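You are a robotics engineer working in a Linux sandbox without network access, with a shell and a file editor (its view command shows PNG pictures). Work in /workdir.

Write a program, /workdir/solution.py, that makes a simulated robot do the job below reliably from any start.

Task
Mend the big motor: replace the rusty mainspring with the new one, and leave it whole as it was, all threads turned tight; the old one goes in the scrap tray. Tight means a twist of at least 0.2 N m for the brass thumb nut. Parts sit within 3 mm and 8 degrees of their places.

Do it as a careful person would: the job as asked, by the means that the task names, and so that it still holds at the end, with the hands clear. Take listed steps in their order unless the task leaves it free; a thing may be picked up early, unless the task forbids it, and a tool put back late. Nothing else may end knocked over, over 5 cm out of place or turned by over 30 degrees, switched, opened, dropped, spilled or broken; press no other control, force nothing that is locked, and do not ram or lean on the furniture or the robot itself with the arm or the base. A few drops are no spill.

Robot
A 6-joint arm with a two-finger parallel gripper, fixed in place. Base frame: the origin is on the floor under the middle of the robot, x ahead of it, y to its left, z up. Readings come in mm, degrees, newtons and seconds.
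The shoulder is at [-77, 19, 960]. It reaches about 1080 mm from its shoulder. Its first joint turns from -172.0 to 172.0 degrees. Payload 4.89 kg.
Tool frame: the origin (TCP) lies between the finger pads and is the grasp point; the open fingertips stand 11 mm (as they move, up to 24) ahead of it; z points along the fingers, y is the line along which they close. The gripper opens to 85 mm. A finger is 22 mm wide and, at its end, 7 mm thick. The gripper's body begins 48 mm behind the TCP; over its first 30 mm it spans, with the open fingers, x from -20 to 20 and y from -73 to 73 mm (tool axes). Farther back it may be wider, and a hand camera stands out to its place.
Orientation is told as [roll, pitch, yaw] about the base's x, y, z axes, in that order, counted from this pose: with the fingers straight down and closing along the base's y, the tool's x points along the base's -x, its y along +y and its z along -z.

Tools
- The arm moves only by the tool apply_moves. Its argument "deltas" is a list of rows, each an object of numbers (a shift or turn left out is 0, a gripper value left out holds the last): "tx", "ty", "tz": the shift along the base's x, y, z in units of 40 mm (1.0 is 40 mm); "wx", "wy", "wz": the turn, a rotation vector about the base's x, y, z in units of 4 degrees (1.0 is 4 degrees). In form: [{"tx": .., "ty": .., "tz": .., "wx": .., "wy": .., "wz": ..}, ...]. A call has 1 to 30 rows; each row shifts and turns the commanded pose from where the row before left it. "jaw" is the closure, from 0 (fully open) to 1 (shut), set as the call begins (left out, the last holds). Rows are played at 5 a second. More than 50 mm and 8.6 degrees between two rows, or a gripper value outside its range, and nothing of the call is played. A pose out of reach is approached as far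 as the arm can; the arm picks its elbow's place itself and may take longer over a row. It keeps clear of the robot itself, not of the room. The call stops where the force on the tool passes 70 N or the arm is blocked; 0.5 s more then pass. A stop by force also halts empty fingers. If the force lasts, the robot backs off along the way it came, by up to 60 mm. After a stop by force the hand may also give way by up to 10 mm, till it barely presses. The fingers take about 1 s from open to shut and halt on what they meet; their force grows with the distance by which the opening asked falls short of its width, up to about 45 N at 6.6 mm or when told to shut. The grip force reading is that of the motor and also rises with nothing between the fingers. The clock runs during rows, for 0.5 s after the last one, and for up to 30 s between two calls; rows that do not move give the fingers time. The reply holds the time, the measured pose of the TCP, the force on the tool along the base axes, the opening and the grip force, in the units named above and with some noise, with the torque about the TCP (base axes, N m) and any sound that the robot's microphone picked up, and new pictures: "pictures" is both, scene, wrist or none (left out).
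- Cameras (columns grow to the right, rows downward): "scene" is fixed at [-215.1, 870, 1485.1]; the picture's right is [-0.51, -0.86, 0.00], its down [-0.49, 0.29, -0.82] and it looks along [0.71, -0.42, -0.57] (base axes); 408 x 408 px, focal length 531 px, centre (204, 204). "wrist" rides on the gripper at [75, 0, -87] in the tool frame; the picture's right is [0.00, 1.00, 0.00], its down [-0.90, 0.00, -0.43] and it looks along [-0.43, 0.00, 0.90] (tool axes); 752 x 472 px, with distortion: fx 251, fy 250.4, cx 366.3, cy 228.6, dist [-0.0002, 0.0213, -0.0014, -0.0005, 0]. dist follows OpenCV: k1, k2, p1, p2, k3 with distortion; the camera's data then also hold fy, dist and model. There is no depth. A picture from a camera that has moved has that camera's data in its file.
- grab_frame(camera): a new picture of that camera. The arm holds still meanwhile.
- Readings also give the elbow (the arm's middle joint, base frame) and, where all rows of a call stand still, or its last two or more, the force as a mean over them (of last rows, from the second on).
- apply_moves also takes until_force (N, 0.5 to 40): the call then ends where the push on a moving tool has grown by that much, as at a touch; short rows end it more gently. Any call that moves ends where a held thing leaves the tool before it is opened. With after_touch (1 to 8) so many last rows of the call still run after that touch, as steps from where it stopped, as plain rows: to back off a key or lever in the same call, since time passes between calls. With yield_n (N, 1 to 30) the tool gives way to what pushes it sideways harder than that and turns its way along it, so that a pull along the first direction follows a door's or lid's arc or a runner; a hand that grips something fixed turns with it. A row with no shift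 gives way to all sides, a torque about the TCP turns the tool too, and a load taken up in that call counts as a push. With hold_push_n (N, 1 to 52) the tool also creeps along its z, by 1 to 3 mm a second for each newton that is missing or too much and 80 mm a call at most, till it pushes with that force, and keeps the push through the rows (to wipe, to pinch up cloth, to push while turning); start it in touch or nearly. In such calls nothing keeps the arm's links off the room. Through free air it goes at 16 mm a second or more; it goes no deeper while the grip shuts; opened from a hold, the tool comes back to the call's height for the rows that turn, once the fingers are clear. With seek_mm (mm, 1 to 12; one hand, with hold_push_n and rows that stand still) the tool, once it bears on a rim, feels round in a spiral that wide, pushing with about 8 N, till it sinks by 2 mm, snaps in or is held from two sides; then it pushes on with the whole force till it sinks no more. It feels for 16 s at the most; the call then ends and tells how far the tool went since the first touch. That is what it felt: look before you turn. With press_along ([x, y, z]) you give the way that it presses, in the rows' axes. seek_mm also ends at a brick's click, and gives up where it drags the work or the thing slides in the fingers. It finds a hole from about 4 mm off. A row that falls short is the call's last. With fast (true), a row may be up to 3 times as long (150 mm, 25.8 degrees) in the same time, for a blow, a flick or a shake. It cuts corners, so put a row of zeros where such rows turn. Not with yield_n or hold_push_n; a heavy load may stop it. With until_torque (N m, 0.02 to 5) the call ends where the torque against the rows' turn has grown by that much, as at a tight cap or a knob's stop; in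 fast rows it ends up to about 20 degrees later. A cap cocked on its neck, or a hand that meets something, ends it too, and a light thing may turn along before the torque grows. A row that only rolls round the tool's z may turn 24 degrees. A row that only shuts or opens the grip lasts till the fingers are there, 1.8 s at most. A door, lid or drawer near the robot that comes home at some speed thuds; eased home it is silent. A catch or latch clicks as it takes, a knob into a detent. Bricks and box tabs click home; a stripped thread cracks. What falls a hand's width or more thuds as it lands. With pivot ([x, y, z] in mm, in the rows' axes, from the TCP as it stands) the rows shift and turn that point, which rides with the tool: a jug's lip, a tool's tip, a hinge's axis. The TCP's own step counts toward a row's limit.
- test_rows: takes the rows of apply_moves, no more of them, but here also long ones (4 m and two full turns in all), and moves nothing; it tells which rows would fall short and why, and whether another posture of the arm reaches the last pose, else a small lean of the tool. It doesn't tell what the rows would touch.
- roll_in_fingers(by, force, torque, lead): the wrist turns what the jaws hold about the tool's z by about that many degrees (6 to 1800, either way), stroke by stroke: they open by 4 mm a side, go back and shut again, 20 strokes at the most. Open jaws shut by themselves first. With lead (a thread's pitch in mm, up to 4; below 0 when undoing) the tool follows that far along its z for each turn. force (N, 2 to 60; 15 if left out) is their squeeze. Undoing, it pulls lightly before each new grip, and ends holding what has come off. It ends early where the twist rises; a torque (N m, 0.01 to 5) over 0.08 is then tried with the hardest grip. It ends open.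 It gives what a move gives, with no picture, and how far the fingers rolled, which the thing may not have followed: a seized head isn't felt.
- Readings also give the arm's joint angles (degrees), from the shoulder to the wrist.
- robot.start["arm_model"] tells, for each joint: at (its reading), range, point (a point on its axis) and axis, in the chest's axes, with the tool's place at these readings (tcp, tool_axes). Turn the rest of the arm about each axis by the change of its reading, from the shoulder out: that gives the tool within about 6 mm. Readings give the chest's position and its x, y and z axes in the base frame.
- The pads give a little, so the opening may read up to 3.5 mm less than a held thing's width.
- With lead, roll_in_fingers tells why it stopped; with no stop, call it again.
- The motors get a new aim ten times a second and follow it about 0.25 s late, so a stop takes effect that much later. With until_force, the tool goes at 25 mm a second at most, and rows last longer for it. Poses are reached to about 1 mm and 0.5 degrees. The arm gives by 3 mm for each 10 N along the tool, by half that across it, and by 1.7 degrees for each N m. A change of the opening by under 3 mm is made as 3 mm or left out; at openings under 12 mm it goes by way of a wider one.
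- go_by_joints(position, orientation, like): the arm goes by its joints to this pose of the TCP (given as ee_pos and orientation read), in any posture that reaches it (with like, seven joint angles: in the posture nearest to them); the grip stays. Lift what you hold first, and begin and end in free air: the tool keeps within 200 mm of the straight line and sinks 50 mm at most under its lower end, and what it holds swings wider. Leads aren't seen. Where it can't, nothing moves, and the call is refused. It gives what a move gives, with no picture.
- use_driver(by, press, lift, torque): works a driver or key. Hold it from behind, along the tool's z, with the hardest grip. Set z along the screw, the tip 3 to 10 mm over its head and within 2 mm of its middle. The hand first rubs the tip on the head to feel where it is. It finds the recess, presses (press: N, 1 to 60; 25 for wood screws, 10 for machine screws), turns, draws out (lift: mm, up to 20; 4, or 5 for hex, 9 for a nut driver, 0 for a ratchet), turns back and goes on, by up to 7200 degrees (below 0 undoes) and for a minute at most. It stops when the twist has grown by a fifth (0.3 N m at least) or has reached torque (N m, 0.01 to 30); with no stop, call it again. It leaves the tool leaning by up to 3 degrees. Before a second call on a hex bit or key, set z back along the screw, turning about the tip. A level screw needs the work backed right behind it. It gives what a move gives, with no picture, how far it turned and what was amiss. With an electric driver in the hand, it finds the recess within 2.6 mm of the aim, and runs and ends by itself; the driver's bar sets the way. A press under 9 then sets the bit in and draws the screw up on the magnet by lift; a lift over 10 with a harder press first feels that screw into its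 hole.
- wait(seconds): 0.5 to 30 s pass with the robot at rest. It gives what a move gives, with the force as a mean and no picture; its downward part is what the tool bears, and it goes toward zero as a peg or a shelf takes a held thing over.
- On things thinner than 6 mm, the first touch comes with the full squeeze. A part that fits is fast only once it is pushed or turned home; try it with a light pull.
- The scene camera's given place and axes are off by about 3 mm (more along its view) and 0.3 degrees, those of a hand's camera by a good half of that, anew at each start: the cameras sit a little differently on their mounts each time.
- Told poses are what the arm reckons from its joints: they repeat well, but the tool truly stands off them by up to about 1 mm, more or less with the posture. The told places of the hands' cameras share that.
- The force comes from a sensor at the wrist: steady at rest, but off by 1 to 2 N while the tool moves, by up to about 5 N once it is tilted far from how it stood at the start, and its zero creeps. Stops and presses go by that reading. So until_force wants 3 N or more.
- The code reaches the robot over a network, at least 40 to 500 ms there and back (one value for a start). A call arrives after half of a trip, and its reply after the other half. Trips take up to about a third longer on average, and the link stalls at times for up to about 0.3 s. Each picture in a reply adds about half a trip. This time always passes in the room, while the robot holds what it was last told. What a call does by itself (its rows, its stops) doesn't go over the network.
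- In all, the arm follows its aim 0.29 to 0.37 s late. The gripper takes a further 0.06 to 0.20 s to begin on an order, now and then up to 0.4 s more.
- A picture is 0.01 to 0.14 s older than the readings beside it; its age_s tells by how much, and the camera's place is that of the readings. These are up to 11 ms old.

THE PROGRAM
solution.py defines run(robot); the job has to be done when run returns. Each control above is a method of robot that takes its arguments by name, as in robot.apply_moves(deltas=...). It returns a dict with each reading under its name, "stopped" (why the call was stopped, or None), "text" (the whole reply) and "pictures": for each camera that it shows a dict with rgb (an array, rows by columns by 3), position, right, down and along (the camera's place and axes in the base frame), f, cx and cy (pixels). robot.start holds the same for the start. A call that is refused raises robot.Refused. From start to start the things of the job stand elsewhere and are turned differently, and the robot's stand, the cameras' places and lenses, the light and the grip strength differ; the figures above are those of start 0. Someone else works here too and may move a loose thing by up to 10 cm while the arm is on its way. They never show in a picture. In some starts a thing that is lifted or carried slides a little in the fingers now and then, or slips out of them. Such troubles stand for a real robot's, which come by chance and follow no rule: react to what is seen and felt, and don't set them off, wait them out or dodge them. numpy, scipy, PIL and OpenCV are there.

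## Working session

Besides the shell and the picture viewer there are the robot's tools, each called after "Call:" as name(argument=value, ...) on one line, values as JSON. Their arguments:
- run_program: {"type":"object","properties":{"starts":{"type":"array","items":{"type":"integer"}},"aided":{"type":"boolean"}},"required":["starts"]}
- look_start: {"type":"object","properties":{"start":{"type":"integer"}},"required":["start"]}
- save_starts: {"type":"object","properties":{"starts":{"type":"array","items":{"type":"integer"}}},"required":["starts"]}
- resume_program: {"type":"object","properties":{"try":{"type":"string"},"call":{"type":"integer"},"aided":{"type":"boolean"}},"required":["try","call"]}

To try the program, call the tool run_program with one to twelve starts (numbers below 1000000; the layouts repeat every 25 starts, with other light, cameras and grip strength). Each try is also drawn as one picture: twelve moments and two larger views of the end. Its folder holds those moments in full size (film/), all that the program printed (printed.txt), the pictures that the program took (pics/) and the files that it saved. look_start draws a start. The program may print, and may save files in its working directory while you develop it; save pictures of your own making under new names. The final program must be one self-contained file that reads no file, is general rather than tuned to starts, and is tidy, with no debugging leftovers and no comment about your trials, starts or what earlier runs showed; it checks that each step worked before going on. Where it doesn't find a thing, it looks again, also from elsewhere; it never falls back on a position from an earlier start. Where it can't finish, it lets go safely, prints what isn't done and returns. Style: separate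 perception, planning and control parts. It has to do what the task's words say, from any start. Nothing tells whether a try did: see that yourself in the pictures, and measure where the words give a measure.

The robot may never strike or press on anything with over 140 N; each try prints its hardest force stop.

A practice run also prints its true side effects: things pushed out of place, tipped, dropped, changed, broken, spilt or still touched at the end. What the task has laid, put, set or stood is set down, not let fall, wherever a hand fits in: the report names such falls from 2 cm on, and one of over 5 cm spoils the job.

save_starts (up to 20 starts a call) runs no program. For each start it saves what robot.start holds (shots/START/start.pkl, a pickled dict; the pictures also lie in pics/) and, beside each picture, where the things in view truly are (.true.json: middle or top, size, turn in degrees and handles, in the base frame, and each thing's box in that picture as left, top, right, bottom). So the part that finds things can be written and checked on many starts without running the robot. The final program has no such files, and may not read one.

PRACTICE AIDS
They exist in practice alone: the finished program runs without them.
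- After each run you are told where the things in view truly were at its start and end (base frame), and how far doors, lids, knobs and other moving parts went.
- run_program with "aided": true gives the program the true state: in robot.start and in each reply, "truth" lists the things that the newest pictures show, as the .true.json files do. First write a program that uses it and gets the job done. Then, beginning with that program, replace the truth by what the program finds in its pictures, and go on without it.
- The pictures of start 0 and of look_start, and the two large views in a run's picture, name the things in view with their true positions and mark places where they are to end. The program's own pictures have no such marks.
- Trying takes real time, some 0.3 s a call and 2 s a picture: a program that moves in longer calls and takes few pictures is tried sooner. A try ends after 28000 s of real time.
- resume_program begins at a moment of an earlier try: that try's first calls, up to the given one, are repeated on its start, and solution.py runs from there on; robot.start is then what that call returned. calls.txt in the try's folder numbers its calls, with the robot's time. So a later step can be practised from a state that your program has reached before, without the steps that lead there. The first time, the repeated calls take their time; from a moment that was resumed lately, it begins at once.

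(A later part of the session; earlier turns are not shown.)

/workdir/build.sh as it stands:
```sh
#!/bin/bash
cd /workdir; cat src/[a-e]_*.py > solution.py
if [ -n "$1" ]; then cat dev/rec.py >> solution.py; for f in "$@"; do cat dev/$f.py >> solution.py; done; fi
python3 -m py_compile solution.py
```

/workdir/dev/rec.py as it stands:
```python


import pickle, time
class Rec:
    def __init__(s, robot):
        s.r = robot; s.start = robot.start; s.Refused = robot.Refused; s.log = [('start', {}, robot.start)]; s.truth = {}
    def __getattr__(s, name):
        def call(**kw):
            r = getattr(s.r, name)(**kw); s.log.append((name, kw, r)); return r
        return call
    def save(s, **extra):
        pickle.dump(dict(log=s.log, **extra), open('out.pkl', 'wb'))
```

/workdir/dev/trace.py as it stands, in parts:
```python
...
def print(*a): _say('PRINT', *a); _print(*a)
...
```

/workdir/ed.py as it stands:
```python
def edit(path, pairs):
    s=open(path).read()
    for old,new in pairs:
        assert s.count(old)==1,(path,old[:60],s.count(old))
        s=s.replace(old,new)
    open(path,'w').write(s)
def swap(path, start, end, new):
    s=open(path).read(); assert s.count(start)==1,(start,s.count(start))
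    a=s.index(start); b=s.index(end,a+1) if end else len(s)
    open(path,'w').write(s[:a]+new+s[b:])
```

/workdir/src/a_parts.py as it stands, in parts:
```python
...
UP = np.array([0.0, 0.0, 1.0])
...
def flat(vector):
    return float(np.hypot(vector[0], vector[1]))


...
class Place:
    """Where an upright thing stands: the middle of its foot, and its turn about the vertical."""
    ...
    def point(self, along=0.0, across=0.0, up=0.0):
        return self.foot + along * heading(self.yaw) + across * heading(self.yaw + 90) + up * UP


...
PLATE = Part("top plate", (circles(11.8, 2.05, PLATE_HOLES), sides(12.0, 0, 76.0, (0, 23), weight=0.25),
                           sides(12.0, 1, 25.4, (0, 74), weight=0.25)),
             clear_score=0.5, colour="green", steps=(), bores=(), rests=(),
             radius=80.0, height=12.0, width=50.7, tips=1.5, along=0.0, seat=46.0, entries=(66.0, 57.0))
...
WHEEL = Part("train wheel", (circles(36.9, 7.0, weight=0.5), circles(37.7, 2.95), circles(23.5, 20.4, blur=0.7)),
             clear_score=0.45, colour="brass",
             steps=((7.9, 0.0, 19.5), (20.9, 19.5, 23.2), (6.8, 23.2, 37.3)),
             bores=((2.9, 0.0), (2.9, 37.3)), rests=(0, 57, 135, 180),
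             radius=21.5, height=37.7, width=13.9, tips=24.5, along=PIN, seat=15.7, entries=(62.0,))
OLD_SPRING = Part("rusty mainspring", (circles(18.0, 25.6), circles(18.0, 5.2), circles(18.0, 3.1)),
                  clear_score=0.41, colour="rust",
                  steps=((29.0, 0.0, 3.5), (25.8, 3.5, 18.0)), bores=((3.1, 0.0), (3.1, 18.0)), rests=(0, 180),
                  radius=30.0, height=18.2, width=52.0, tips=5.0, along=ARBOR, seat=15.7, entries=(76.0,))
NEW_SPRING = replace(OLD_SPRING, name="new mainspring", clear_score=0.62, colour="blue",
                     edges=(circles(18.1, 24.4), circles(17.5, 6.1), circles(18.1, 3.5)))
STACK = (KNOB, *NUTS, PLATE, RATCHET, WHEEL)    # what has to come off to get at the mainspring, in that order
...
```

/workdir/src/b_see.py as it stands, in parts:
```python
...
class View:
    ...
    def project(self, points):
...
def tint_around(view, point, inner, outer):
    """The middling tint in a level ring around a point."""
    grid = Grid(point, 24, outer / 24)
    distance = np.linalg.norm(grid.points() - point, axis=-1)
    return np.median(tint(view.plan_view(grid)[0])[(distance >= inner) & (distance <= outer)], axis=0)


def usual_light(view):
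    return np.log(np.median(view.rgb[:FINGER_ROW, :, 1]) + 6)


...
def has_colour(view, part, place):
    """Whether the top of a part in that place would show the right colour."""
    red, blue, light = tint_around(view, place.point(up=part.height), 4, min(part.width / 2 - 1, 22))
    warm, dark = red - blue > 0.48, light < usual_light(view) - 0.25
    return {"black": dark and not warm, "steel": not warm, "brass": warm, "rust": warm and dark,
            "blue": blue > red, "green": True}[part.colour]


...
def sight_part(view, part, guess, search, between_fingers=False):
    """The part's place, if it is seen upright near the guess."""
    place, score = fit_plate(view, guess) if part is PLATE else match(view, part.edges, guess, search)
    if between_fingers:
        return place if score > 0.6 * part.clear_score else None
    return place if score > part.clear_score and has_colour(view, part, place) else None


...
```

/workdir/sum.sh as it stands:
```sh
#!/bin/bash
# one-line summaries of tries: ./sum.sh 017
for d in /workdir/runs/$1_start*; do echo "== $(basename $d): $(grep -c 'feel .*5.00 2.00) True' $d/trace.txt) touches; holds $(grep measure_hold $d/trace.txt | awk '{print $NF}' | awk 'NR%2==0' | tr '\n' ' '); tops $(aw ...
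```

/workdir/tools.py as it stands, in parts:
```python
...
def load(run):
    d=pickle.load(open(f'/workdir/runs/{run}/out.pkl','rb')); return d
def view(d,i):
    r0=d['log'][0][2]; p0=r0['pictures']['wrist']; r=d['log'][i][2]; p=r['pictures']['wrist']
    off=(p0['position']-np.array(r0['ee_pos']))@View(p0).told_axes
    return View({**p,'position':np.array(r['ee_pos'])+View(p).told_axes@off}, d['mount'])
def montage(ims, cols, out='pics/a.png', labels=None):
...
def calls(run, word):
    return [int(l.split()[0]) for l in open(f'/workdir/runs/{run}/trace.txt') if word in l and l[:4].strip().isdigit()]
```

```bash
cd /workdir && cat > t20.py <<'EOF'
from tools import *
P={p.name:p for p in (*STACK,OLD_SPRING,NEW_SPRING)}
TR={'winding knob': 'black winding knob', 'first thumb nut': 'brass thumb nut', 'top plate': 'green top plate', 'train wheel': 'brass train wheel'}
ims=[];labs=[]
def show(run,i,v,part,pl):
    t=tint_around(v,pl.point(up=part.height),4,min(part.width/2-1,22)); px=v.project(pl.point(up=part.height))
    print(run,i,part.name,t.round(2),round(t[2]-usual_light(v),2),px.round())
    if len(ims)<24: ims.append(cv2.resize(cv2.getRectSubPix(v.rgb,(60,60),tuple(px)),None,fx=3,fy=3,interpolation=cv2.INTER_CUBIC)); labs.append(run[:3]+run[9:]+' %d'%i)
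d=load('019_start23'); show('019_start23',247,view(d,247),WHEEL,Place(np.array([802,526,760.5])))
for f in sorted(glob.glob('runs/01[789]_start*/out.pkl')+glob.glob('runs/02[12]_start*/out.pkl')):
    run=f.split('/')[1]; d=load(run); n=0
    for i in calls(run,'survey'):
        v=view(d,i)
        for x in d['log'][i][2].get('truth',[]):
            for part in P.values():
                if x['name']==TR.get(part.name,part.name) and 'centre' in x and part is not PLATE and x['tilt']<5 and x['centre'][2]<783:
                    pl=Place(np.array(x['centre'])-UP*part.height/2); px=v.project(pl.foot)
                    if 20<px[0]<730 and 20<px[1]<250 and flat(pl.foot-v.origin)<280 and not has_colour(v,part,pl) and n<4: n+=1; show(run,i,v,part,pl)
montage(ims,6,labels=labs)
EOF
python3 t20.py
```

```text
019_start23 247 train wheel [ 0.01 -0.04  5.54] 0.86 [363. 243.]
018_start19 304 winding knob [ 0.04 -0.02  4.88] 0.13 [304. 170.]
019_start17 304 first thumb nut [ 0.   -0.1   5.46] 0.62 [249. 187.]
019_start17 324 first thumb nut [ 0.   -0.09  5.56] 0.61 [250. 186.]
019_start23 245 train wheel [ 0.01 -0.07  5.56] 0.71 [362. 249.]
021_start0 76 winding knob [ 0.22 -0.42  5.21] 0.19 [297.  71.]
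021_start0 84 winding knob [ 0.26 -0.47  4.88] 0.02 [350.  84.]
021_start0 106 winding knob [ 0.25 -0.49  5.13] 0.14 [295.  67.]
021_start0 114 winding knob [ 0.18 -0.49  4.4 ] -0.41 [342.  78.]
022_start20 239 first thumb nut [ 0.   -0.01  5.56] 0.55 [350. 235.]
```

View /workdir/pics/a.png

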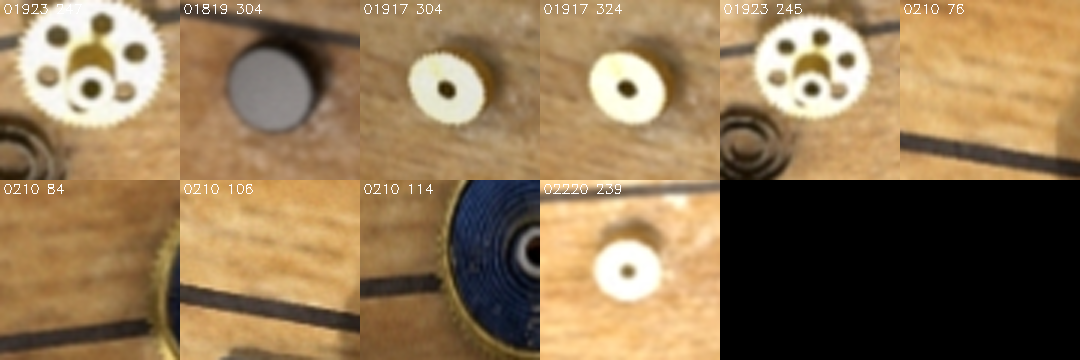

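```bash
cd /workdir && cat > /tmp/e3.py <<'EOF'
import sys; sys.path.insert(0,'/workdir')
from ed import *
edit('src/b_see.py',[
('''    """Whether the top of a part in that place would show the right colour."""
''','''    """Whether the top of a part in that place would show the right colour; brass may glare white."""
'''),
('''    return {"black": dark and not warm, "steel": not warm, "brass": warm, "rust": warm and dark,
            "blue": blue > red, "green": True}[part.colour]
''','''    return {"black": dark and not warm, "steel": not warm, "brass": warm or light > np.log(200),
            "rust": warm and dark, "blue": blue > red}[part.colour]
'''),
('''    if between_fingers:
        return place if score > 0.6 * part.clear_score else None
    return place if score > part.clear_score and has_colour(view, part, place) else None
''','''    return place if score > (0.6 if between_fingers else 1.0) * part.clear_score else None
'''),
])
EOF
python3 /tmp/e3.py && python3 t19.py | grep -v 021_start4
```

```text
018_start20 231 new mainspring FALSE 0.81 [([668.0, 559.0, 776.0], 15)]
018_start20 246 new mainspring FALSE 0.81 [([668.0, 559.0, 776.0], 15)]
018_start34 108 second thumb nut FALSE 0.5 [([406.0, 803.0, 766.0], 0), ([675.0, 755.0, 773.0], 90)]
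018_start34 329 second thumb nut FALSE 0.52 [([406.0, 803.0, 766.0], 0), ([675.0, 755.0, 773.0], 90)]
018_start34 337 second thumb nut FALSE 0.51 [([406.0, 803.0, 766.0], 0), ([675.0, 755.0, 773.0], 90)]
018_start34 350 second thumb nut FALSE 0.52 [([406.0, 803.0, 766.0], 0), ([675.0, 755.0, 773.0], 90)]
018_start34 359 second thumb nut FALSE 0.52 [([406.0, 803.0, 766.0], 0), ([675.0, 755.0, 773.0], 90)]
018_start34 367 second thumb nut FALSE 0.52 [([406.0, 803.0, 766.0], 0), ([675.0, 755.0, 773.0], 90)]
018_start34 380 second thumb nut FALSE 0.51 [([406.0, 803.0, 766.0], 0), ([675.0, 755.0, 773.0], 90)]
018_start34 388 second thumb nut FALSE 0.52 [([406.0, 803.0, 766.0], 0), ([675.0, 755.0, 773.0], 90)]
018_start34 396 second thumb nut FALSE 0.53 [([406.0, 803.0, 766.0], 0), ([675.0, 755.0, 773.0], 90)]
Counter({(True, True): 478, (False, False): 323, (False, True): 21})
{'new mainspring': (246, 246), 'ratchet wheel': (7, 7), 'first thumb nut': (24, 24), 'second thumb nut': (24, 24), 'winding knob': (25, 52), 'rusty mainspring': (12, 12), 'train wheel': (4, 4)}
```

```bash
cd /workdir && ./build.sh trace && python3 -c "import solution"
```

```text
(no output)
```

Call:
run_program(starts=[40,41,42,43,44,45,46,47,48,49,50,51], aided=true)

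```text
start 40: the program ran to its end; ended at 1810 s after 475 calls; force stops 0; side effects: none; picture: runs/023_start40/film.png
truly, at the start (base frame, mm): new mainspring middle [580.0, 525.0, 769.0], turned 56.0 degrees; brass train wheel middle [620.0, 645.0, 795.0], turned -45.0 degrees; green top plate middle [612.0, 654.0, 812.0], turned -45.0 degrees; brass thumb nut middle [567.0, 699.0, 824.0], turned -45.0 degrees; brass thumb nut middle [657.0, 609.0, 824.0], turned -45.0 degrees; black winding knob middle [595.0, 671.0, 832.0], turned -45.0 degrees; rusty mainspring middle [595.0, 671.0, 785.0], turned -45.0 degrees; scrap tray top [820.0, 438.0, 764.0], turned -45.0 degrees
truly, at the end (base frame, mm): new mainspring middle [594.0, 671.0, 785.0], turned 11.0 degrees; brass train wheel middle [620.0, 645.0, 795.0], turned -45.0 degrees; green top plate middle [612.0, 654.0, 812.0], turned -45.0 degrees; brass thumb nut middle [566.0, 699.0, 824.0], turned 50.0 degrees; brass thumb nut middle [656.0, 609.0, 824.0], turned 25.0 degrees; black winding knob middle [594.0, 671.0, 832.0], turned -45.0 degrees; rusty mainspring middle [820.0, 438.0, 773.0], turned -135.0 degrees; scrap tray top [820.0, 438.0, 764.0], turned -45.0 degrees; big clockwork motor middle [611.0, 654.0, 798.0], turned -45.0 degrees; zero button middle [845.0, 711.0, 783.0], slid to -0.0 (shut 0.0, open 3.0); tachometer spindle middle [791.0, 794.0, 770.0], turned to -0.0 degrees (shut 0.0, open 360.0); hand tachometer middle [834.0, 728.0, 772.0], turned 123.0 degrees; broken mainspring middle [855.0, 603.0, 764.0], turned -45.0 degrees; scrap tray middle [820.0, 438.0, 772.0], turned -45.0 degrees; cork work board middle [640.0, 944.0, 764.0], turned -44.0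 degrees; black lead plug middle [859.0, 874.0, 767.0], turned -45.0 degrees
truly, parts that move: tachometer pointer turns from 0 (shut) to 270 (open) degrees: 0 at the start, 0 to 0 on the way, 0 at the end; tachometer spindle turns from 0 (shut) to 360 (open) degrees: -0 at the start, -0 to -0 on the way, -0 at the end; zero button slides from 0 (shut) to 3 (open) mm: -0 at the start, -0 to -0 on the way, -0 at the end; kitchen scale tare button slides from 0 (shut) to 2 (open) mm: -0 at the start, -0 to -0 on the way, -0 at the end
the ratchet wheel slipped out of the fingers; trying again
the top plate is no longer where it was; trying again
The motor is mended.

start 41: the program ran to its end; ended at 1871 s after 549 calls; force stops 0; side effects: none; picture: runs/023_start41/film.png
truly, at the start (base frame, mm): new mainspring middle [833.0, 512.0, 769.0], turned 71.0 degrees; brass train wheel middle [656.0, 610.0, 795.0], turned -45.0 degrees; green top plate middle [647.0, 619.0, 812.0], turned -45.0 degrees; brass thumb nut middle [602.0, 664.0, 824.0], turned -45.0 degrees; brass thumb nut middle [692.0, 574.0, 824.0], turned -45.0 degrees; black winding knob middle [630.0, 636.0, 832.0], turned -45.0 degrees; rusty mainspring middle [630.0, 636.0, 785.0], turned -45.0 degrees; scrap tray top [749.0, 407.0, 764.0], turned 52.0 degrees
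truly, at the end (base frame, mm): new mainspring middle [629.0, 635.0, 785.0], turned 179.0 degrees; brass train wheel middle [655.0, 610.0, 795.0], turned -64.0 degrees; green top plate middle [646.0, 619.0, 812.0], turned -45.0 degrees; brass thumb nut middle [601.0, 663.0, 824.0], turned 14.0 degrees; brass thumb nut middle [691.0, 574.0, 824.0], turned 24.0 degrees; black winding knob middle [629.0, 635.0, 832.0], turned -46.0 degrees; rusty mainspring middle [748.0, 407.0, 773.0], turned 142.0 degrees; scrap tray top [749.0, 407.0, 764.0], turned 52.0 degrees; big clockwork motor middle [646.0, 619.0, 798.0], turned -45.0 degrees; scrap tray middle [749.0, 407.0, 772.0], turned 52.0 degrees; zero button middle [880.0, 676.0, 783.0], slid to -0.0 (shut 0.0, open 3.0); tachometer spindle middle [826.0, 759.0, 770.0], turned to -0.0 degrees (shut 0.0, open 360.0); hand tachometer middle [869.0, 693.0, 772.0], turned 123.0 degrees; broken mainspring middle [890.0, 568.0, 764.0], turned -45.0 degrees; cork work board middle [675.0, 909.0, 764.0], turned -44.0 degrees; black lead plug middle [894.0, 839.0, 767.0], turned -45.0 degrees
truly, parts that move: zero button slides from 0 (shut) to 3 (open) mm: -0 at the start, -0 to -0 on the way, -0 at the end; tachometer spindle turns from 0 (shut) to 360 (open) degrees: -0 at the start, -0 to -0 on the way, -0 at the end; tachometer pointer turns from 0 (shut) to 270 (open) degrees: 0 at the start, 0 to 0 on the way, 0 at the end; kitchen scale tare button slides from 0 (shut) to 2 (open) mm: -0 at the start, -0 to -0 on the way, -0 at the end; smooth black clockwork motor winding square turns from 0 (shut) to -360 (open) degrees: 0 at the start, 0 to 0 on the way, 0 at the end; electric motor reversing lever turns from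 0 (shut) to 28 (open) degrees: 0 at the start, 0 to 0 on the way, 0 at the end; smooth black clockwork motor drive shaft turns from 0 (shut) to 360 (open) degrees: 0 at the start, 0 to 0 on the way, 0 at the end; smooth black motor brake lever turns from 0 (shut) to -22 (open) degrees: 0 at the start, 0 to 0 on the way, 0 at the end
the train wheel is no longer where it was; trying again
The motor is mended.

start 42: the program ran to its end; ended at 1583 s after 435 calls; force stops 0; side effects: none; picture: runs/023_start42/film.png
truly, at the start (base frame, mm): new mainspring middle [711.0, 367.0, 769.0], turned -148.0 degrees; green top plate middle [647.0, 548.0, 812.0], turned -45.0 degrees; brass thumb nut middle [602.0, 593.0, 824.0], turned -45.0 degrees; brass thumb nut middle [692.0, 503.0, 824.0], turned -45.0 degrees; black winding knob middle [630.0, 565.0, 832.0], turned -45.0 degrees; rusty mainspring middle [630.0, 565.0, 785.0], turned -45.0 degrees; scrap tray top [855.0, 333.0, 764.0], turned -45.0 degrees
truly, at the end (base frame, mm): new mainspring middle [630.0, 565.0, 785.0], turned -148.0 degrees; brass train wheel middle [655.0, 539.0, 795.0], turned -45.0 degrees; green top plate middle [646.0, 548.0, 812.0], turned -45.0 degrees; brass thumb nut middle [602.0, 593.0, 824.0], turned 25.0 degrees; brass thumb nut middle [692.0, 503.0, 824.0], turned 25.0 degrees; black winding knob middle [630.0, 565.0, 832.0], turned -58.0 degrees; rusty mainspring middle [855.0, 332.0, 773.0], turned -135.0 degrees; scrap tray top [855.0, 333.0, 764.0], turned -45.0 degrees; big clockwork motor middle [647.0, 548.0, 798.0], turned -45.0 degrees; zero button middle [880.0, 605.0, 783.0], slid to -0.0 (shut 0.0, open 3.0); tachometer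 spindle middle [826.0, 688.0, 770.0], turned to -0.0 degrees (shut 0.0, open 360.0); hand tachometer middle [870.0, 622.0, 772.0], turned 123.0 degrees; broken mainspring middle [890.0, 498.0, 764.0], turned -45.0 degrees; scrap tray middle [855.0, 333.0, 772.0], turned -45.0 degrees; cork work board middle [675.0, 838.0, 764.0], turned -44.0 degrees; black lead plug middle [894.0, 768.0, 767.0], turned -45.0 degrees
truly, parts that move: zero button slides from 0 (shut) to 3 (open) mm: -0 at the start, -0 to -0 on the way, -0 at the end; tachometer pointer turns from 0 (shut) to 270 (open) degrees: 0 at the start, 0 to 0 on the way, 0 at the end; tachometer spindle turns from 0 (shut) to 360 (open) degrees: -0 at the start, -0 to -0 on the way, -0 at the end; smooth black clockwork motor winding square turns from 0 (shut) to -360 (open) degrees: 0 at the start, 0 to 0 on the way, 0 at the end; smooth black clockwork motor drive shaft turns from 0 (shut) to 360 (open) degrees: 0 at the start, 0 to 0 on the way, 0 at the end; kitchen scale tare button slides from 0 (shut) to 2 (open) mm: -0 at the start, -0 to -0 on the way, -0 at the end; electric motor reversing lever turns from 0 (shut) to 28 (open) degrees: 0 at the start, 0 to 0 on the way, 0 at the end; smooth black motor brake lever turns from 0 (shut) to -22 (open) degrees: 0 at the start, 0 to 0 on the way, 0 at the end
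The motor is mended.

start 43: the program ran to its end; ended at 1647 s after 487 calls; force stops 0; side effects: none; picture: runs/023_start43/film.png
truly, at the start (base frame, mm): new mainspring middle [647.0, 530.0, 769.0], turned 58.0 degrees; brass train wheel middle [550.0, 645.0, 795.0], turned -45.0 degrees; green top plate middle [541.0, 654.0, 812.0], turned -45.0 degrees; brass thumb nut middle [496.0, 699.0, 824.0], turned -45.0 degrees; brass thumb nut middle [586.0, 609.0, 824.0], turned -45.0 degrees; black winding knob middle [524.0, 671.0, 832.0], turned -45.0 degrees; rusty mainspring middle [524.0, 671.0, 785.0], turned -45.0 degrees; scrap tray top [750.0, 438.0, 764.0], turned -45.0 degrees
truly, at the end (base frame, mm): new mainspring middle [524.0, 671.0, 785.0], turned 38.0 degrees; brass train wheel middle [550.0, 646.0, 795.0], turned -45.0 degrees; green top plate middle [541.0, 654.0, 812.0], turned -45.0 degrees; brass thumb nut middle [496.0, 699.0, 824.0], turned 47.0 degrees; brass thumb nut middle [586.0, 609.0, 824.0], turned 47.0 degrees; black winding knob middle [524.0, 671.0, 832.0], turned -60.0 degrees; rusty mainspring middle [749.0, 438.0, 773.0], turned -135.0 degrees; scrap tray top [750.0, 438.0, 764.0], turned -45.0 degrees; big clockwork motor middle [541.0, 654.0, 798.0], turned -45.0 degrees; zero button middle [775.0, 711.0, 783.0], slid to -0.0 (shut 0.0, open 3.0); tachometer spindle middle [721.0, 794.0, 770.0], turned to -0.0 degrees (shut 0.0, open 360.0); hand tachometer middle [764.0, 728.0, 772.0], turned 123.0 degrees; broken mainspring middle [785.0, 603.0, 764.0], turned -45.0 degrees; scrap tray middle [750.0, 438.0, 772.0], turned -45.0 degrees; cork work board middle [569.0, 944.0, 764.0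], turned -44.0 degrees; black lead plug middle [789.0, 874.0, 767.0], turned -45.0 degrees
truly, parts that move: zero button slides from 0 (shut) to 3 (open) mm: -0 at the start, -0 to -0 on the way, -0 at the end; tachometer spindle turns from 0 (shut) to 360 (open) degrees: -0 at the start, -0 to -0 on the way, -0 at the end; tachometer pointer turns from 0 (shut) to 270 (open) degrees: 0 at the start, 0 to 0 on the way, 0 at the end; kitchen scale tare button slides from 0 (shut) to 2 (open) mm: -0 at the start, -0 to -0 on the way, -0 at the end
the new mainspring is no longer where it was; trying again
The motor is mended.

start 44: the program ran to its end; ended at 868 s after 192 calls; force stops 0; side effects: none; picture: runs/023_start44/film.png
truly, at the start (base frame, mm): new mainspring middle [610.0, 413.0, 769.0], turned -110.0 degrees; brass train wheel middle [550.0, 575.0, 795.0], turned -45.0 degrees; green top plate middle [541.0, 584.0, 812.0], turned -45.0 degrees; brass thumb nut middle [496.0, 628.0, 824.0], turned -45.0 degrees; brass thumb nut middle [586.0, 539.0, 824.0], turned -45.0 degrees; black winding knob middle [524.0, 601.0, 832.0], turned -45.0 degrees; rusty mainspring middle [524.0, 601.0, 785.0], turned -45.0 degrees; scrap tray top [749.0, 368.0, 764.0], turned -45.0 degrees; big clockwork motor middle [541.0, 584.0, 798.0], turned -45.0 degrees
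truly, at the end (base frame, mm): new mainspring middle [610.0, 413.0, 769.0], turned -110.0 degrees; ratchet wheel middle [524.0, 600.0, 804.0], turned -43.0 degrees; brass train wheel middle [550.0, 575.0, 795.0], turned -45.0 degrees; green top plate middle [480.0, 703.0, 774.0], turned -41.0 degrees; brass thumb nut middle [413.0, 654.0, 766.0], turned 75.0 degrees; brass thumb nut middle [648.0, 478.0, 766.0], turned 52.0 degrees; black winding knob middle [605.0, 676.0, 769.0], turned -45.0 degrees; rusty mainspring middle [524.0, 600.0, 785.0], turned -43.0 degrees; scrap tray top [749.0, 368.0, 764.0], turned -45.0 degrees; big clockwork motor middle [541.0, 584.0, 798.0], turned -45.0 degrees; tachometer spindle middle [720.0, 724.0, 770.0], turned to -0.0 degrees (shut 0.0, open 360.0); hand tachometer middle [763.0, 657.0, 772.0], turned 123.0 degrees; broken mainspring middle [784.0, 533.0, 764.0], turned -45.0 degrees; scrap tray middle [749.0, 368.0, 772.0], turned -45.0 degrees; cork work board middle [569.0, 874.0, 764.0], turned -44.0 degrees; black lead plug middle [788.0, 803.0, 767.0], turned -45.0 degrees
truly, parts that move: tachometer pointer turns from 0 (shut) to 270 (open) degrees: 0 at the start, 0 to 0 on the way, 0 at the end; tachometer spindle turns from 0 (shut) to 360 (open) degrees: -0 at the start, -0 to -0 on the way, -0 at the end; zero button slides from 0 (shut) to 3 (open) mm: -0 at the start, -0 to -0 on the way, -0 at the end; smooth black clockwork motor winding square turns from 0 (shut) to -360 (open) degrees: 0 at the start, 0 to 0 on the way, 0 at the end; kitchen scale tare button slides from 0 (shut) to 2 (open) mm: -0 at the start, -0 to -0 on the way, -0 at the end; electric motor reversing lever turns from 0 (shut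) to 28 (open) degrees: 0 at the start, 0 to 0 on the way, 0 at the end; smooth black motor brake lever turns from 0 (shut) to -22 (open) degrees: 0 at the start, 0 to 0 on the way, 0 at the end
the top plate slipped out of the fingers; trying again
the top plate was not found; trying again
the top plate was not found; trying again
Stopped: the top plate was not found. Not done: take off the top plate; take off the ratchet wheel; take off the train wheel; put the rusty mainspring in the scrap tray; put on the new mainspring; put on the train wheel; put on the ratchet wheel; put on the top plate; put on the second thumb nut; put on the first thumb nut; put on the winding knob.

start 45: the program ran to its end; ended at 1678 s after 543 calls; force stops 0; side effects: none; picture: runs/023_start45/film.png
truly, at the start (base frame, mm): new mainspring middle [726.0, 517.0, 769.0], turned 179.0 degrees; brass train wheel middle [585.0, 610.0, 795.0], turned -45.0 degrees; green top plate middle [576.0, 619.0, 812.0], turned -45.0 degrees; brass thumb nut middle [531.0, 664.0, 824.0], turned -45.0 degrees; brass thumb nut middle [621.0, 574.0, 824.0], turned -45.0 degrees; black winding knob middle [559.0, 636.0, 832.0], turned -45.0 degrees; rusty mainspring middle [559.0, 636.0, 785.0], turned -45.0 degrees; scrap tray top [785.0, 403.0, 764.0], turned -45.0 degrees
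truly, at the end (base frame, mm): new mainspring middle [559.0, 636.0, 785.0], turned -122.0 degrees; brass train wheel middle [584.0, 610.0, 795.0], turned -45.0 degrees; green top plate middle [576.0, 619.0, 812.0], turned -45.0 degrees; brass thumb nut middle [531.0, 664.0, 824.0], turned 42.0 degrees; brass thumb nut middle [620.0, 573.0, 824.0], turned 28.0 degrees; black winding knob middle [559.0, 636.0, 832.0], turned -75.0 degrees; rusty mainspring middle [784.0, 403.0, 773.0], turned -135.0 degrees; scrap tray top [785.0, 403.0, 764.0], turned -45.0 degrees; big clockwork motor middle [576.0, 619.0, 798.0], turned -45.0 degrees; zero button middle [810.0, 676.0, 783.0], slid to -0.0 (shut 0.0, open 3.0); tachometer spindle middle [756.0, 759.0, 770.0], turned to -0.0 degrees (shut 0.0, open 360.0); hand tachometer middle [799.0, 692.0, 772.0], turned 123.0 degrees; broken mainspring middle [820.0, 568.0, 764.0], turned -45.0 degrees; scrap tray middle [785.0, 403.0, 772.0], turned -45.0 degrees; cork work board middle [605.0, 909.0, 764.0], turned -44.0 degrees; black lead plug middle [824.0, 838.0, 767.0], turned -45.0 degrees
truly, parts that move: zero button slides from 0 (shut) to 3 (open) mm: -0 at the start, -0 to -0 on the way, -0 at the end; tachometer spindle turns from 0 (shut) to 360 (open) degrees: -0 at the start, -0 to -0 on the way, -0 at the end; tachometer pointer turns from 0 (shut) to 270 (open) degrees: 0 at the start, 0 to 0 on the way, 0 at the end; smooth black clockwork motor winding square turns from 0 (shut) to -360 (open) degrees: 0 at the start, 0 to 0 on the way, 0 at the end; smooth black clockwork motor drive shaft turns from 0 (shut) to 360 (open) degrees: 0 at the start, 0 to 0 on the way, 0 at the end; kitchen scale tare button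 slides from 0 (shut) to 2 (open) mm: -0 at the start, -0 to -0 on the way, -0 at the end; electric motor reversing lever turns from 0 (shut) to 28 (open) degrees: 0 at the start, 0 to 0 on the way, 0 at the end; smooth black motor brake lever turns from 0 (shut) to -22 (open) degrees: 0 at the start, 0 to 0 on the way, 0 at the end
the new mainspring is no longer where it was; trying again
The motor is mended.

start 46: the program ran to its end; ended at 1686 s after 482 calls; force stops 0; side effects: none; picture: runs/023_start46/film.png
truly, at the start (base frame, mm): new mainspring middle [739.0, 440.0, 769.0], turned 13.0 degrees; ratchet wheel middle [630.0, 565.0, 804.0], turned -45.0 degrees; brass train wheel middle [656.0, 539.0, 795.0], turned -45.0 degrees; green top plate middle [647.0, 548.0, 812.0], turned -45.0 degrees; brass thumb nut middle [602.0, 593.0, 824.0], turned -45.0 degrees; brass thumb nut middle [692.0, 503.0, 824.0], turned -45.0 degrees; black winding knob middle [630.0, 565.0, 832.0], turned -45.0 degrees; rusty mainspring middle [630.0, 565.0, 785.0], turned -45.0 degrees; scrap tray top [824.0, 352.0, 764.0], turned 43.0 degrees; big clockwork motor middle [647.0, 548.0, 798.0], turned -45.0 degrees; scrap tray middle [824.0, 352.0, 772.0], turned 43.0 degrees
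truly, at the end (base frame, mm): new mainspring middle [630.0, 565.0, 785.0], turned 12.0 degrees; brass train wheel middle [656.0, 540.0, 795.0], turned -46.0 degrees; green top plate middle [648.0, 548.0, 812.0], turned -46.0 degrees; brass thumb nut middle [602.0, 593.0, 824.0], turned -3.0 degrees; brass thumb nut middle [692.0, 503.0, 824.0], turned 114.0 degrees; black winding knob middle [630.0, 565.0, 832.0], turned -75.0 degrees; rusty mainspring middle [823.0, 352.0, 773.0], turned 132.0 degrees; scrap tray top [824.0, 352.0, 764.0], turned 43.0 degrees; big clockwork motor middle [647.0, 548.0, 798.0], turned -45.0 degrees; zero button middle [881.0, 605.0, 783.0], slid to -0.0 (shut 0.0, open 3.0); tachometer spindle middle [827.0, 688.0, 770.0], turned to -0.0 degrees (shut 0.0, open 360.0); hand tachometer middle [870.0, 622.0, 772.0], turned 123.0 degrees; broken mainspring middle [891.0, 497.0, 764.0], turned -45.0 degrees; scrap tray middle [824.0, 352.0, 772.0], turned 43.0 degrees; cork work board middle [675.0, 838.0, 764.0], turned -44.0 degrees; black lead plug middle [895.0, 767.0, 767.0], turned -45.0 degrees
truly, parts that move: tachometer spindle turns from 0 (shut) to 360 (open) degrees: -0 at the start, -0 to -0 on the way, -0 at the end; tachometer pointer turns from 0 (shut) to 270 (open) degrees: 0 at the start, 0 to 0 on the way, 0 at the end; zero button slides from 0 (shut) to 3 (open) mm: -0 at the start, -0 to -0 on the way, -0 at the end; smooth black clockwork motor winding square turns from 0 (shut) to -360 (open) degrees: 0 at the start, 0 to 0 on the way, 0 at the end; smooth black clockwork motor drive shaft turns from 0 (shut) to 360 (open) degrees: 0 at the start, 0 to 0 on the way, 0 at the end; kitchen scale tare button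 slides from 0 (shut) to 2 (open) mm: -0 at the start, -0 to -0 on the way, -0 at the end; smooth black motor brake lever turns from 0 (shut) to -22 (open) degrees: 0 at the start, 0 to 0 on the way, 0 at the end; smooth black motor reversing lever turns from 0 (shut) to -20 (open) degrees: 0 at the start, 0 to 0 on the way, 0 at the end
the train wheel slipped out of the fingers; trying again
the second thumb nut is no longer where it was; trying again
The motor is mended.

start 47: the program ran to its end; ended at 1715 s after 446 calls; force stops 0; side effects: none; picture: runs/023_start47/film.png
truly, at the start (base frame, mm): new mainspring middle [532.0, 752.0, 769.0], turned 95.0 degrees; brass train wheel middle [620.0, 575.0, 795.0], turned -45.0 degrees; green top plate middle [612.0, 583.0, 812.0], turned -45.0 degrees; brass thumb nut middle [567.0, 628.0, 824.0], turned -45.0 degrees; brass thumb nut middle [657.0, 538.0, 824.0], turned -45.0 degrees; black winding knob middle [595.0, 600.0, 832.0], turned -45.0 degrees; rusty mainspring middle [595.0, 600.0, 785.0], turned -45.0 degrees; scrap tray top [820.0, 368.0, 764.0], turned -45.0 degrees; scrap tray middle [820.0, 368.0, 772.0], turned -45.0 degrees
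truly, at the end (base frame, mm): new mainspring middle [595.0, 601.0, 785.0], turned 94.0 degrees; brass train wheel middle [620.0, 575.0, 795.0], turned -46.0 degrees; green top plate middle [612.0, 584.0, 812.0], turned -45.0 degrees; brass thumb nut middle [567.0, 629.0, 824.0], turned -128.0 degrees; brass thumb nut middle [656.0, 539.0, 824.0], turned 23.0 degrees; black winding knob middle [595.0, 601.0, 832.0], turned -44.0 degrees; rusty mainspring middle [820.0, 368.0, 773.0], turned -135.0 degrees; scrap tray top [820.0, 368.0, 764.0], turned -45.0 degrees; big clockwork motor middle [611.0, 584.0, 798.0], turned -45.0 degrees; zero button middle [845.0, 640.0, 783.0], slid to -0.0 (shut 0.0, open 3.0); tachometer spindle middle [791.0, 723.0, 770.0], turned to -0.0 degrees (shut 0.0, open 360.0); hand tachometer middle [834.0, 657.0, 772.0], turned 123.0 degrees; broken mainspring middle [855.0, 533.0, 764.0], turned -45.0 degrees; scrap tray middle [820.0, 368.0, 772.0], turned -45.0 degrees; cork work board middle [640.0, 873.0, 764.0], turned -44.0 degrees; black lead plug middle [859.0, 803.0, 767.0], turned -45.0 degrees
truly, parts that move: zero button slides from 0 (shut) to 3 (open) mm: -0 at the start, -0 to -0 on the way, -0 at the end; tachometer spindle turns from 0 (shut) to 360 (open) degrees: -0 at the start, -0 to -0 on the way, -0 at the end; tachometer pointer turns from 0 (shut) to 270 (open) degrees: 0 at the start, 0 to 0 on the way, 0 at the end; smooth black clockwork motor winding square turns from 0 (shut) to -360 (open) degrees: 0 at the start, 0 to 0 on the way, 0 at the end; smooth black clockwork motor drive shaft turns from 0 (shut) to 360 (open) degrees: 0 at the start, 0 to 0 on the way, 0 at the end; kitchen scale tare button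 slides from 0 (shut) to 2 (open) mm: -0 at the start, -0 to -0 on the way, -0 at the end; smooth black motor brake lever turns from 0 (shut) to -22 (open) degrees: 0 at the start, 0 to 0 on the way, 0 at the end; electric motor reversing lever turns from 0 (shut) to 28 (open) degrees: 0 at the start, 0 to 0 on the way, 0 at the end
The motor is mended.

start 48: the program ran to its end; ended at 1982 s after 630 calls; force stops 0; side effects: none; picture: runs/023_start48/film.png
truly, at the start (base frame, mm): new mainspring middle [521.0, 525.0, 769.0], turned 2.0 degrees; brass train wheel middle [620.0, 575.0, 795.0], turned -45.0 degrees; green top plate middle [612.0, 583.0, 812.0], turned -45.0 degrees; brass thumb nut middle [567.0, 628.0, 824.0], turned -45.0 degrees; brass thumb nut middle [657.0, 538.0, 824.0], turned -45.0 degrees; black winding knob middle [595.0, 600.0, 832.0], turned -45.0 degrees; rusty mainspring middle [595.0, 600.0, 785.0], turned -45.0 degrees; scrap tray top [820.0, 368.0, 764.0], turned -45.0 degrees; scrap tray middle [820.0, 368.0, 772.0], turned -45.0 degrees
truly, at the end (base frame, mm): new mainspring middle [594.0, 600.0, 785.0], turned -35.0 degrees; brass train wheel middle [620.0, 575.0, 795.0], turned -42.0 degrees; green top plate middle [611.0, 583.0, 812.0], turned -45.0 degrees; brass thumb nut middle [566.0, 628.0, 824.0], turned 17.0 degrees; brass thumb nut middle [656.0, 538.0, 824.0], turned 29.0 degrees; black winding knob middle [594.0, 600.0, 832.0], turned -45.0 degrees; rusty mainspring middle [820.0, 367.0, 773.0], turned -135.0 degrees; scrap tray top [820.0, 368.0, 764.0], turned -45.0 degrees; big clockwork motor middle [611.0, 583.0, 798.0], turned -45.0 degrees; zero button middle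 [845.0, 640.0, 783.0], slid to -0.0 (shut 0.0, open 3.0); tachometer spindle middle [791.0, 723.0, 770.0], turned to -0.0 degrees (shut 0.0, open 360.0); hand tachometer middle [834.0, 657.0, 772.0], turned 123.0 degrees; broken mainspring middle [855.0, 533.0, 764.0], turned -45.0 degrees; scrap tray middle [820.0, 368.0, 772.0], turned -45.0 degrees; cork work board middle [640.0, 873.0, 764.0], turned -44.0 degrees; black lead plug middle [859.0, 803.0, 767.0], turned -45.0 degrees
truly, parts that move: zero button slides from 0 (shut) to 3 (open) mm: -0 at the start, -0 to -0 on the way, -0 at the end; tachometer spindle turns from 0 (shut) to 360 (open) degrees: -0 at the start, -0 to -0 on the way, -0 at the end; tachometer pointer turns from 0 (shut) to 270 (open) degrees: 0 at the start, 0 to 0 on the way, 0 at the end; smooth black clockwork motor winding square turns from 0 (shut) to -360 (open) degrees: 0 at the start, 0 to 0 on the way, 0 at the end; smooth black clockwork motor drive shaft turns from 0 (shut) to 360 (open) degrees: 0 at the start, 0 to 0 on the way, 0 at the end; kitchen scale tare button slides from 0 (shut) to 2 (open) mm: -0 at the start, -0 to -0 on the way, -0 at the end; electric motor reversing lever turns from 0 (shut) to 28 (open) degrees: 0 at the start, 0 to 0 on the way, 0 at the end; smooth black motor brake lever turns from 0 (shut) to -22 (open) degrees: 0 at the start, 0 to 0 on the way, 0 at the end
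the new mainspring slipped out of the fingers; trying again
the train wheel is no longer where it was; trying again
the top plate does not go onto its post; trying again
The motor is mended.

start 49: the program ran to its end; ended at 1567 s after 459 calls; force stops 0; side effects: none; picture: runs/023_start49/film.png
truly, at the start (base frame, mm): new mainspring middle [695.0, 487.0, 769.0], turned 77.0 degrees; green top plate middle [541.0, 583.0, 812.0], turned -45.0 degrees; brass thumb nut middle [496.0, 628.0, 824.0], turned -45.0 degrees; brass thumb nut middle [586.0, 538.0, 824.0], turned -45.0 degrees; black winding knob middle [524.0, 600.0, 832.0], turned -45.0 degrees; rusty mainspring middle [524.0, 600.0, 785.0], turned -45.0 degrees; scrap tray top [750.0, 368.0, 764.0], turned -45.0 degrees
truly, at the end (base frame, mm): new mainspring middle [524.0, 601.0, 785.0], turned 77.0 degrees; brass train wheel middle [549.0, 575.0, 795.0], turned -45.0 degrees; green top plate middle [541.0, 584.0, 812.0], turned -45.0 degrees; brass thumb nut middle [496.0, 628.0, 824.0], turned 45.0 degrees; brass thumb nut middle [586.0, 538.0, 824.0], turned 24.0 degrees; black winding knob middle [524.0, 600.0, 832.0], turned -45.0 degrees; rusty mainspring middle [749.0, 368.0, 773.0], turned -135.0 degrees; scrap tray top [750.0, 368.0, 764.0], turned -45.0 degrees; big clockwork motor middle [541.0, 583.0, 798.0], turned -45.0 degrees; tachometer spindle middle [721.0, 723.0, 770.0], turned to -0.0 degrees (shut 0.0, open 360.0); hand tachometer middle [764.0, 657.0, 772.0], turned 123.0 degrees; broken mainspring middle [785.0, 533.0, 764.0], turned -45.0 degrees; scrap tray middle [750.0, 368.0, 772.0], turned -45.0 degrees; cork work board middle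 [569.0, 873.0, 764.0], turned -44.0 degrees; black lead plug middle [789.0, 803.0, 767.0], turned -45.0 degrees
truly, parts that move: tachometer pointer turns from 0 (shut) to 270 (open) degrees: 0 at the start, 0 to 0 on the way, 0 at the end; tachometer spindle turns from 0 (shut) to 360 (open) degrees: -0 at the start, -0 to -0 on the way, -0 at the end; zero button slides from 0 (shut) to 3 (open) mm: -0 at the start, -0 to -0 on the way, -0 at the end; smooth black clockwork motor winding square turns from 0 (shut) to -360 (open) degrees: 0 at the start, 0 to 0 on the way, 0 at the end; kitchen scale tare button slides from 0 (shut) to 2 (open) mm: -0 at the start, -0 to -0 on the way, -0 at the end; smooth black motor brake lever turns from 0 (shut) to -22 (open) degrees: 0 at the start, 0 to 0 on the way, 0 at the end; smooth black motor reversing lever turns from 0 (shut) to -20 (open) degrees: 0 at the start, 0 to 0 on the way, 0 at the end
The motor is mended.

start 50: the program ran to its end; ended at 1674 s after 497 calls; force stops 0; side effects: none; picture: runs/023_start50/film.png
truly, at the start (base frame, mm): new mainspring middle [653.0, 514.0, 769.0], turned -103.0 degrees; green top plate middle [576.0, 689.0, 812.0], turned -45.0 degrees; brass thumb nut middle [531.0, 734.0, 824.0], turned -45.0 degrees; brass thumb nut middle [621.0, 645.0, 824.0], turned -45.0 degrees; black winding knob middle [559.0, 706.0, 832.0], turned -45.0 degrees; rusty mainspring middle [559.0, 706.0, 785.0], turned -45.0 degrees; scrap tray top [785.0, 474.0, 764.0], turned -45.0 degrees
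truly, at the end (base frame, mm): new mainspring middle [560.0, 707.0, 785.0], turned -102.0 degrees; brass train wheel middle [585.0, 681.0, 795.0], turned -46.0 degrees; green top plate middle [577.0, 690.0, 812.0], turned -45.0 degrees; brass thumb nut middle [532.0, 734.0, 824.0], turned 103.0 degrees; brass thumb nut middle [622.0, 645.0, 824.0], turned 44.0 degrees; black winding knob middle [560.0, 707.0, 832.0], turned -45.0 degrees; rusty mainspring middle [784.0, 474.0, 773.0], turned -135.0 degrees; scrap tray top [785.0, 474.0, 764.0], turned -45.0 degrees; big clockwork motor middle [577.0, 690.0, 798.0], turned -45.0 degrees; tachometer spindle middle [756.0, 830.0, 770.0], turned to -0.0 degrees (shut 0.0, open 360.0); hand tachometer middle [799.0, 763.0, 772.0], turned 123.0 degrees; broken mainspring middle [820.0, 639.0, 764.0], turned -45.0 degrees; scrap tray middle [785.0, 474.0, 772.0], turned -45.0 degrees; cork work board middle [605.0, 979.0, 764.0], turned -44.0 degrees; black lead plug middle [824.0, 909.0, 767.0], turned -45.0 degrees
truly, parts that move: tachometer pointer turns from 0 (shut) to 270 (open) degrees: 0 at the start, 0 to 0 on the way, 0 at the end; tachometer spindle turns from 0 (shut) to 360 (open) degrees: -0 at the start, -0 to -0 on the way, -0 at the end; zero button slides from 0 (shut) to 3 (open) mm: -0 at the start, -0 to -0 on the way, -0 at the end; kitchen scale tare button slides from 0 (shut) to 2 (open) mm: -0 at the start, -0 to -0 on the way, -0 at the end; smooth black clockwork motor winding square turns from 0 (shut) to -360 (open) degrees: 0 at the start, 0 to 0 on the way, 0 at the end; smooth black motor brake lever turns from 0 (shut) to -22 (open) degrees: 0 at the start, 0 to 0 on the way, 0 at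 the end; smooth black motor reversing lever turns from 0 (shut) to -20 (open) degrees: 0 at the start, 0 to 0 on the way, 0 at the end
the ratchet wheel is no longer where it was; trying again
the second thumb nut has slid in the fingers; trying again
The motor is mended.

start 51: the program ran to its end; ended at 1704 s after 487 calls; force stops 0; side effects: none; picture: runs/023_start51/film.png
truly, at the start (base frame, mm): new mainspring middle [662.0, 601.0, 769.0], turned -107.0 degrees; brass train wheel middle [550.0, 716.0, 795.0], turned -45.0 degrees; green top plate middle [541.0, 725.0, 812.0], turned -45.0 degrees; brass thumb nut middle [496.0, 770.0, 824.0], turned -45.0 degrees; brass thumb nut middle [586.0, 680.0, 824.0], turned -45.0 degrees; black winding knob middle [524.0, 742.0, 832.0], turned -45.0 degrees; rusty mainspring middle [524.0, 742.0, 785.0], turned -45.0 degrees; scrap tray top [750.0, 509.0, 764.0], turned -45.0 degrees
truly, at the end (base frame, mm): new mainspring middle [523.0, 742.0, 785.0], turned -108.0 degrees; brass train wheel middle [549.0, 716.0, 795.0], turned -46.0 degrees; green top plate middle [541.0, 725.0, 812.0], turned -45.0 degrees; brass thumb nut middle [496.0, 770.0, 824.0], turned -114.0 degrees; brass thumb nut middle [585.0, 679.0, 824.0], turned 46.0 degrees; black winding knob middle [524.0, 742.0, 832.0], turned -44.0 degrees; rusty mainspring middle [748.0, 509.0, 773.0], turned -135.0 degrees; scrap tray top [750.0, 509.0, 764.0], turned -45.0 degrees; big clockwork motor middle [541.0, 725.0, 798.0], turned -45.0 degrees; tachometer spindle middle [721.0, 865.0, 770.0], turned to -0.0 degrees (shut 0.0, open 360.0); hand tachometer middle [764.0, 798.0, 772.0], turned 123.0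 degrees; broken mainspring middle [785.0, 674.0, 764.0], turned -45.0 degrees; scrap tray middle [750.0, 509.0, 772.0], turned -45.0 degrees; cork work board middle [569.0, 1015.0, 764.0], turned -44.0 degrees; black lead plug middle [789.0, 944.0, 767.0], turned -45.0 degrees
truly, parts that move: zero button slides from 0 (shut) to 3 (open) mm: -0 at the start, -0 to -0 on the way, -0 at the end; tachometer spindle turns from 0 (shut) to 360 (open) degrees: -0 at the start, -0 to -0 on the way, -0 at the end; tachometer pointer turns from 0 (shut) to 270 (open) degrees: 0 at the start, 0 to 0 on the way, 0 at the end; kitchen scale tare button slides from 0 (shut) to 2 (open) mm: -0 at the start, -0 to -0 on the way, -0 at the end
the arm did not get where it was sent; trying again
The motor is mended.
```

```bash
cd /workdir; ./sum.sh 023; awk '/> take_off \( top plate/{on=1} on' runs/023_start44/trace.txt | cut -c1-170 | head -40; python3 - <<'EOF'
from tools import *
d=load('023_start44')
ii=[i for i,(n,k,r) in enumerate(d['log']) if r.get('pictures',{}).get('wrist') is not None and i>115][:3]
print(ii)
montage([view(d,i).rgb for i in ii[1:]],1,labels=ii[1:])
EOF
```

```text
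== 023_start40: 7 touches; holds 0.18 0.31 0.24 0.11 0.29 0.22 0.11 ; tops 0.20 0.20 0.10 0.10 0.10 0.20 0.00 ; tw 0.39/0.42 0.34/0.38 
 138   721s PRINT the ratchet wheel slipped out of the fingers; trying again
 314  1148s PRINT the top plate is no longer where it was; trying again
== 023_start41: 7 touches; holds 0.45 0.31 0.82 0.50 0.56 0.11 0.61 ; tops 0.40 0.30 0.20 0.00 0.20 0.20 0.30 ; tw 0.42/0.41 0.32/0.38 
 258   951s PRINT the train wheel is no longer where it was; trying again
== 023_start42: 7 touches; holds 0.08 0.62 0.40 0.03 0.07 0.41 0.08 ; tops 0.00 0.00 0.00 0.00 -0.10 -0.10 0.00 ; tw 0.43/0.38 0.4/0.39 
== 023_start43: 7 touches; holds 0.09 0.18 0.31 0.31 0.02 0.36 0.13 ; tops 0.10 0.10 0.00 0.10 0.10 0.20 0.20 ; tw 0.39/0.44 0.37/0.45 
 215   844s PRINT the new mainspring is no longer where it was; trying again
== 023_start44: 0 touches; holds ; tops ; tw 
 118   656s PRINT the top plate slipped out of the fingers; trying again
 143   728s PRINT the top plate was not found; trying again
 167   796s PRINT the top plate was not found; trying again
 191   864s PRINT Stopped: the top plate was not found. Not done: take off the top plate; take off the ratchet wheel; take off the train wheel; put th
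== 023_start45: 12 touches; holds 0.65 0.44 0.10 0.20 0.94 0.21 1.24 ; tops 0.20 0.20 0.30 0.40 0.20 0.10 0.20 ; tw 0.31/0.32 0.34/0.39 
 213   821s PRINT the new mainspring is no longer where it was; trying again
== 023_start46: 7 touches; holds 0.06 0.22 0.09 0.11 0.32 0.22 0.05 ; tops -0.30 -0.10 0.10 -0.20 0.00 -0.20 -0.20 ; tw 0.38/0.41 0.4/0.39 
 160   724s PRINT the train wheel slipped out of the fingers; trying again
 339  1129s PRINT the second thumb nut is no longer where it was; trying again
== 023_start47: 7 touches; holds 0.03 0.15 0.29 0.12 0.28 0.35 0.29 ; tops 0.10 0.30 0.10 0.10 0.10 0.20 0.10 ; tw 0.4/0.44 0.38/0.36 
== 023_start48: 25 touches; holds 0.25 0.10 0.07 0.04 0.00 0.10 0.05 0.25 0.19 ; tops 0.10 0.00 0.00 0.20 0.00 0.00 0.00 -0.10 ; tw 0.39/0.5 0.43/0.44 
 218   887s PRINT the new mainspring slipped out of the fingers; trying again
 277  1019s PRINT the train wheel is no longer where it was; trying again
 452  1330s PRINT the top plate does not go onto its post; trying again
== 023_start49: 7 touches; holds 0.07 0.13 0.18 0.21 0.13 0.50 0.09 ; tops -0.10 0.10 0.00 0.00 0.10 0.20 0.00 ; tw 0.41/0.42 0.38/0.43 
== 023_start50: 8 touches; holds 0.15 0.20 0.08 0.27 4.12 0.20 0.61 0.21 ; tops 0.00 -0.20 -0.20 -0.10 -0.10 -0.10 -0.10 ; tw 0.4/0.45 0.43/0.43 
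 255   935s PRINT the ratchet wheel is no longer where it was; trying again
 343  1108s PRINT the second thumb nut has slid in the fingers; trying again
== 023_start51: 8 touches; holds 0.08 0.38 0.05 0.25 0.13 0.18 0.36 0.08 ; tops 0.30 0.30 0.10 0.10 0.20 0.20 0.20 0.40 ; tw 0.4/0.33 0.38/0.39 
 257   945s     ! stopped in row 3: the held thing left the tool; the commanded pose is now the measured one
 257   945s PRINT the arm did not get where it was sent; trying again
 102   617s > take_off ( top plate)
 104   621s   motor (540.6 583.8 760.6 y-44.79)
 108   633s     feel ([-0.0, -0.0, -10.0] 4.00 1.00) True [564.1, 560.9, 842.0]  w 8.0
 109   635s   feel_top ( top plate) -> -0.10
 116   651s     feel ([0.0, 0.0, 42.0] 12.00 3.00) False [540.8, 584.0, 870.4] foot (540.8 584.0 848.9 y-44.80) w 50.8
 116   651s > park ()
 116   651s   choose_spot ( (540.6 583.8 760.6 y-44.79)  ) -> (405.6 760.1 760.6 y-44.79)
 118   656s PRINT the top plate slipped out of the fingers; trying again
 118   656s > recover ( the top plate slipped out of the fingers)
 119   658s > take_off ( top plate)
 119   658s > find ( top plate)
 121   662s   survey
 121   662s   sight_tray ( [540.6, 583.8, 760.6] 0.20) -> None
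 123   668s    sight top plate score 0.23 NONE TRUE d=[-2.9, 2.8, 7.4] tilt 174 yaw -41.0
 125   676s   survey
 125   676s   sight_tray ( [540.6, 583.8, 760.6] 0.20) -> (736.0 381.7 760.6 y45.00)
 127   680s   survey
 127   680s   sight_tray ( [540.6, 583.8, 760.6] 0.20) -> (748.0 368.9 760.6 y135.00)
 129   686s   survey
 129   686s   sight_tray ( [540.6, 583.8, 760.6] 0.20) -> None
 131   691s   survey
 131   691s   sight_tray ( [540.6, 583.8, 760.6] 0.20) -> None
 133   696s    sight top plate score 0.00 NONE TRUE d=[-32.4, 19.3, 7.4] tilt 174 yaw -41.0
 135   707s   survey
 135   707s   sight_tray ( [540.6, 583.8, 760.6] 0.20) -> None
 137   712s   survey
 137   712s   sight_tray ( [540.6, 583.8, 760.6] 0.20) -> None
 139   718s   survey
 139   718s   sight_tray ( [540.6, 583.8, 760.6] 0.20) -> None
 141   722s   survey
 141   722s   sight_tray ( [540.6, 583.8, 760.6] 0.20) -> (752.2 374.1 760.6 y134.14)
 143   728s   survey
 143   728s   sight_tray ( [540.6, 583.8, 760.6] 0.20) -> None
 143   728s PRINT the top plate was not found; trying again
 143   728s > recover ( the top plate was not found)
 143   728s > take_off ( top plate)
 143   728s > find ( top plate)
 145   731s   survey
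 145   731s   sight_tray ( [540.6, 583.8, 760.6] 0.20) -> None
 147   736s    sight top plate score 0.22 NONE TRUE d=[-3.2, 3.3, 7.4] tilt 174 yaw -41.0
[121, 123, 125]
```

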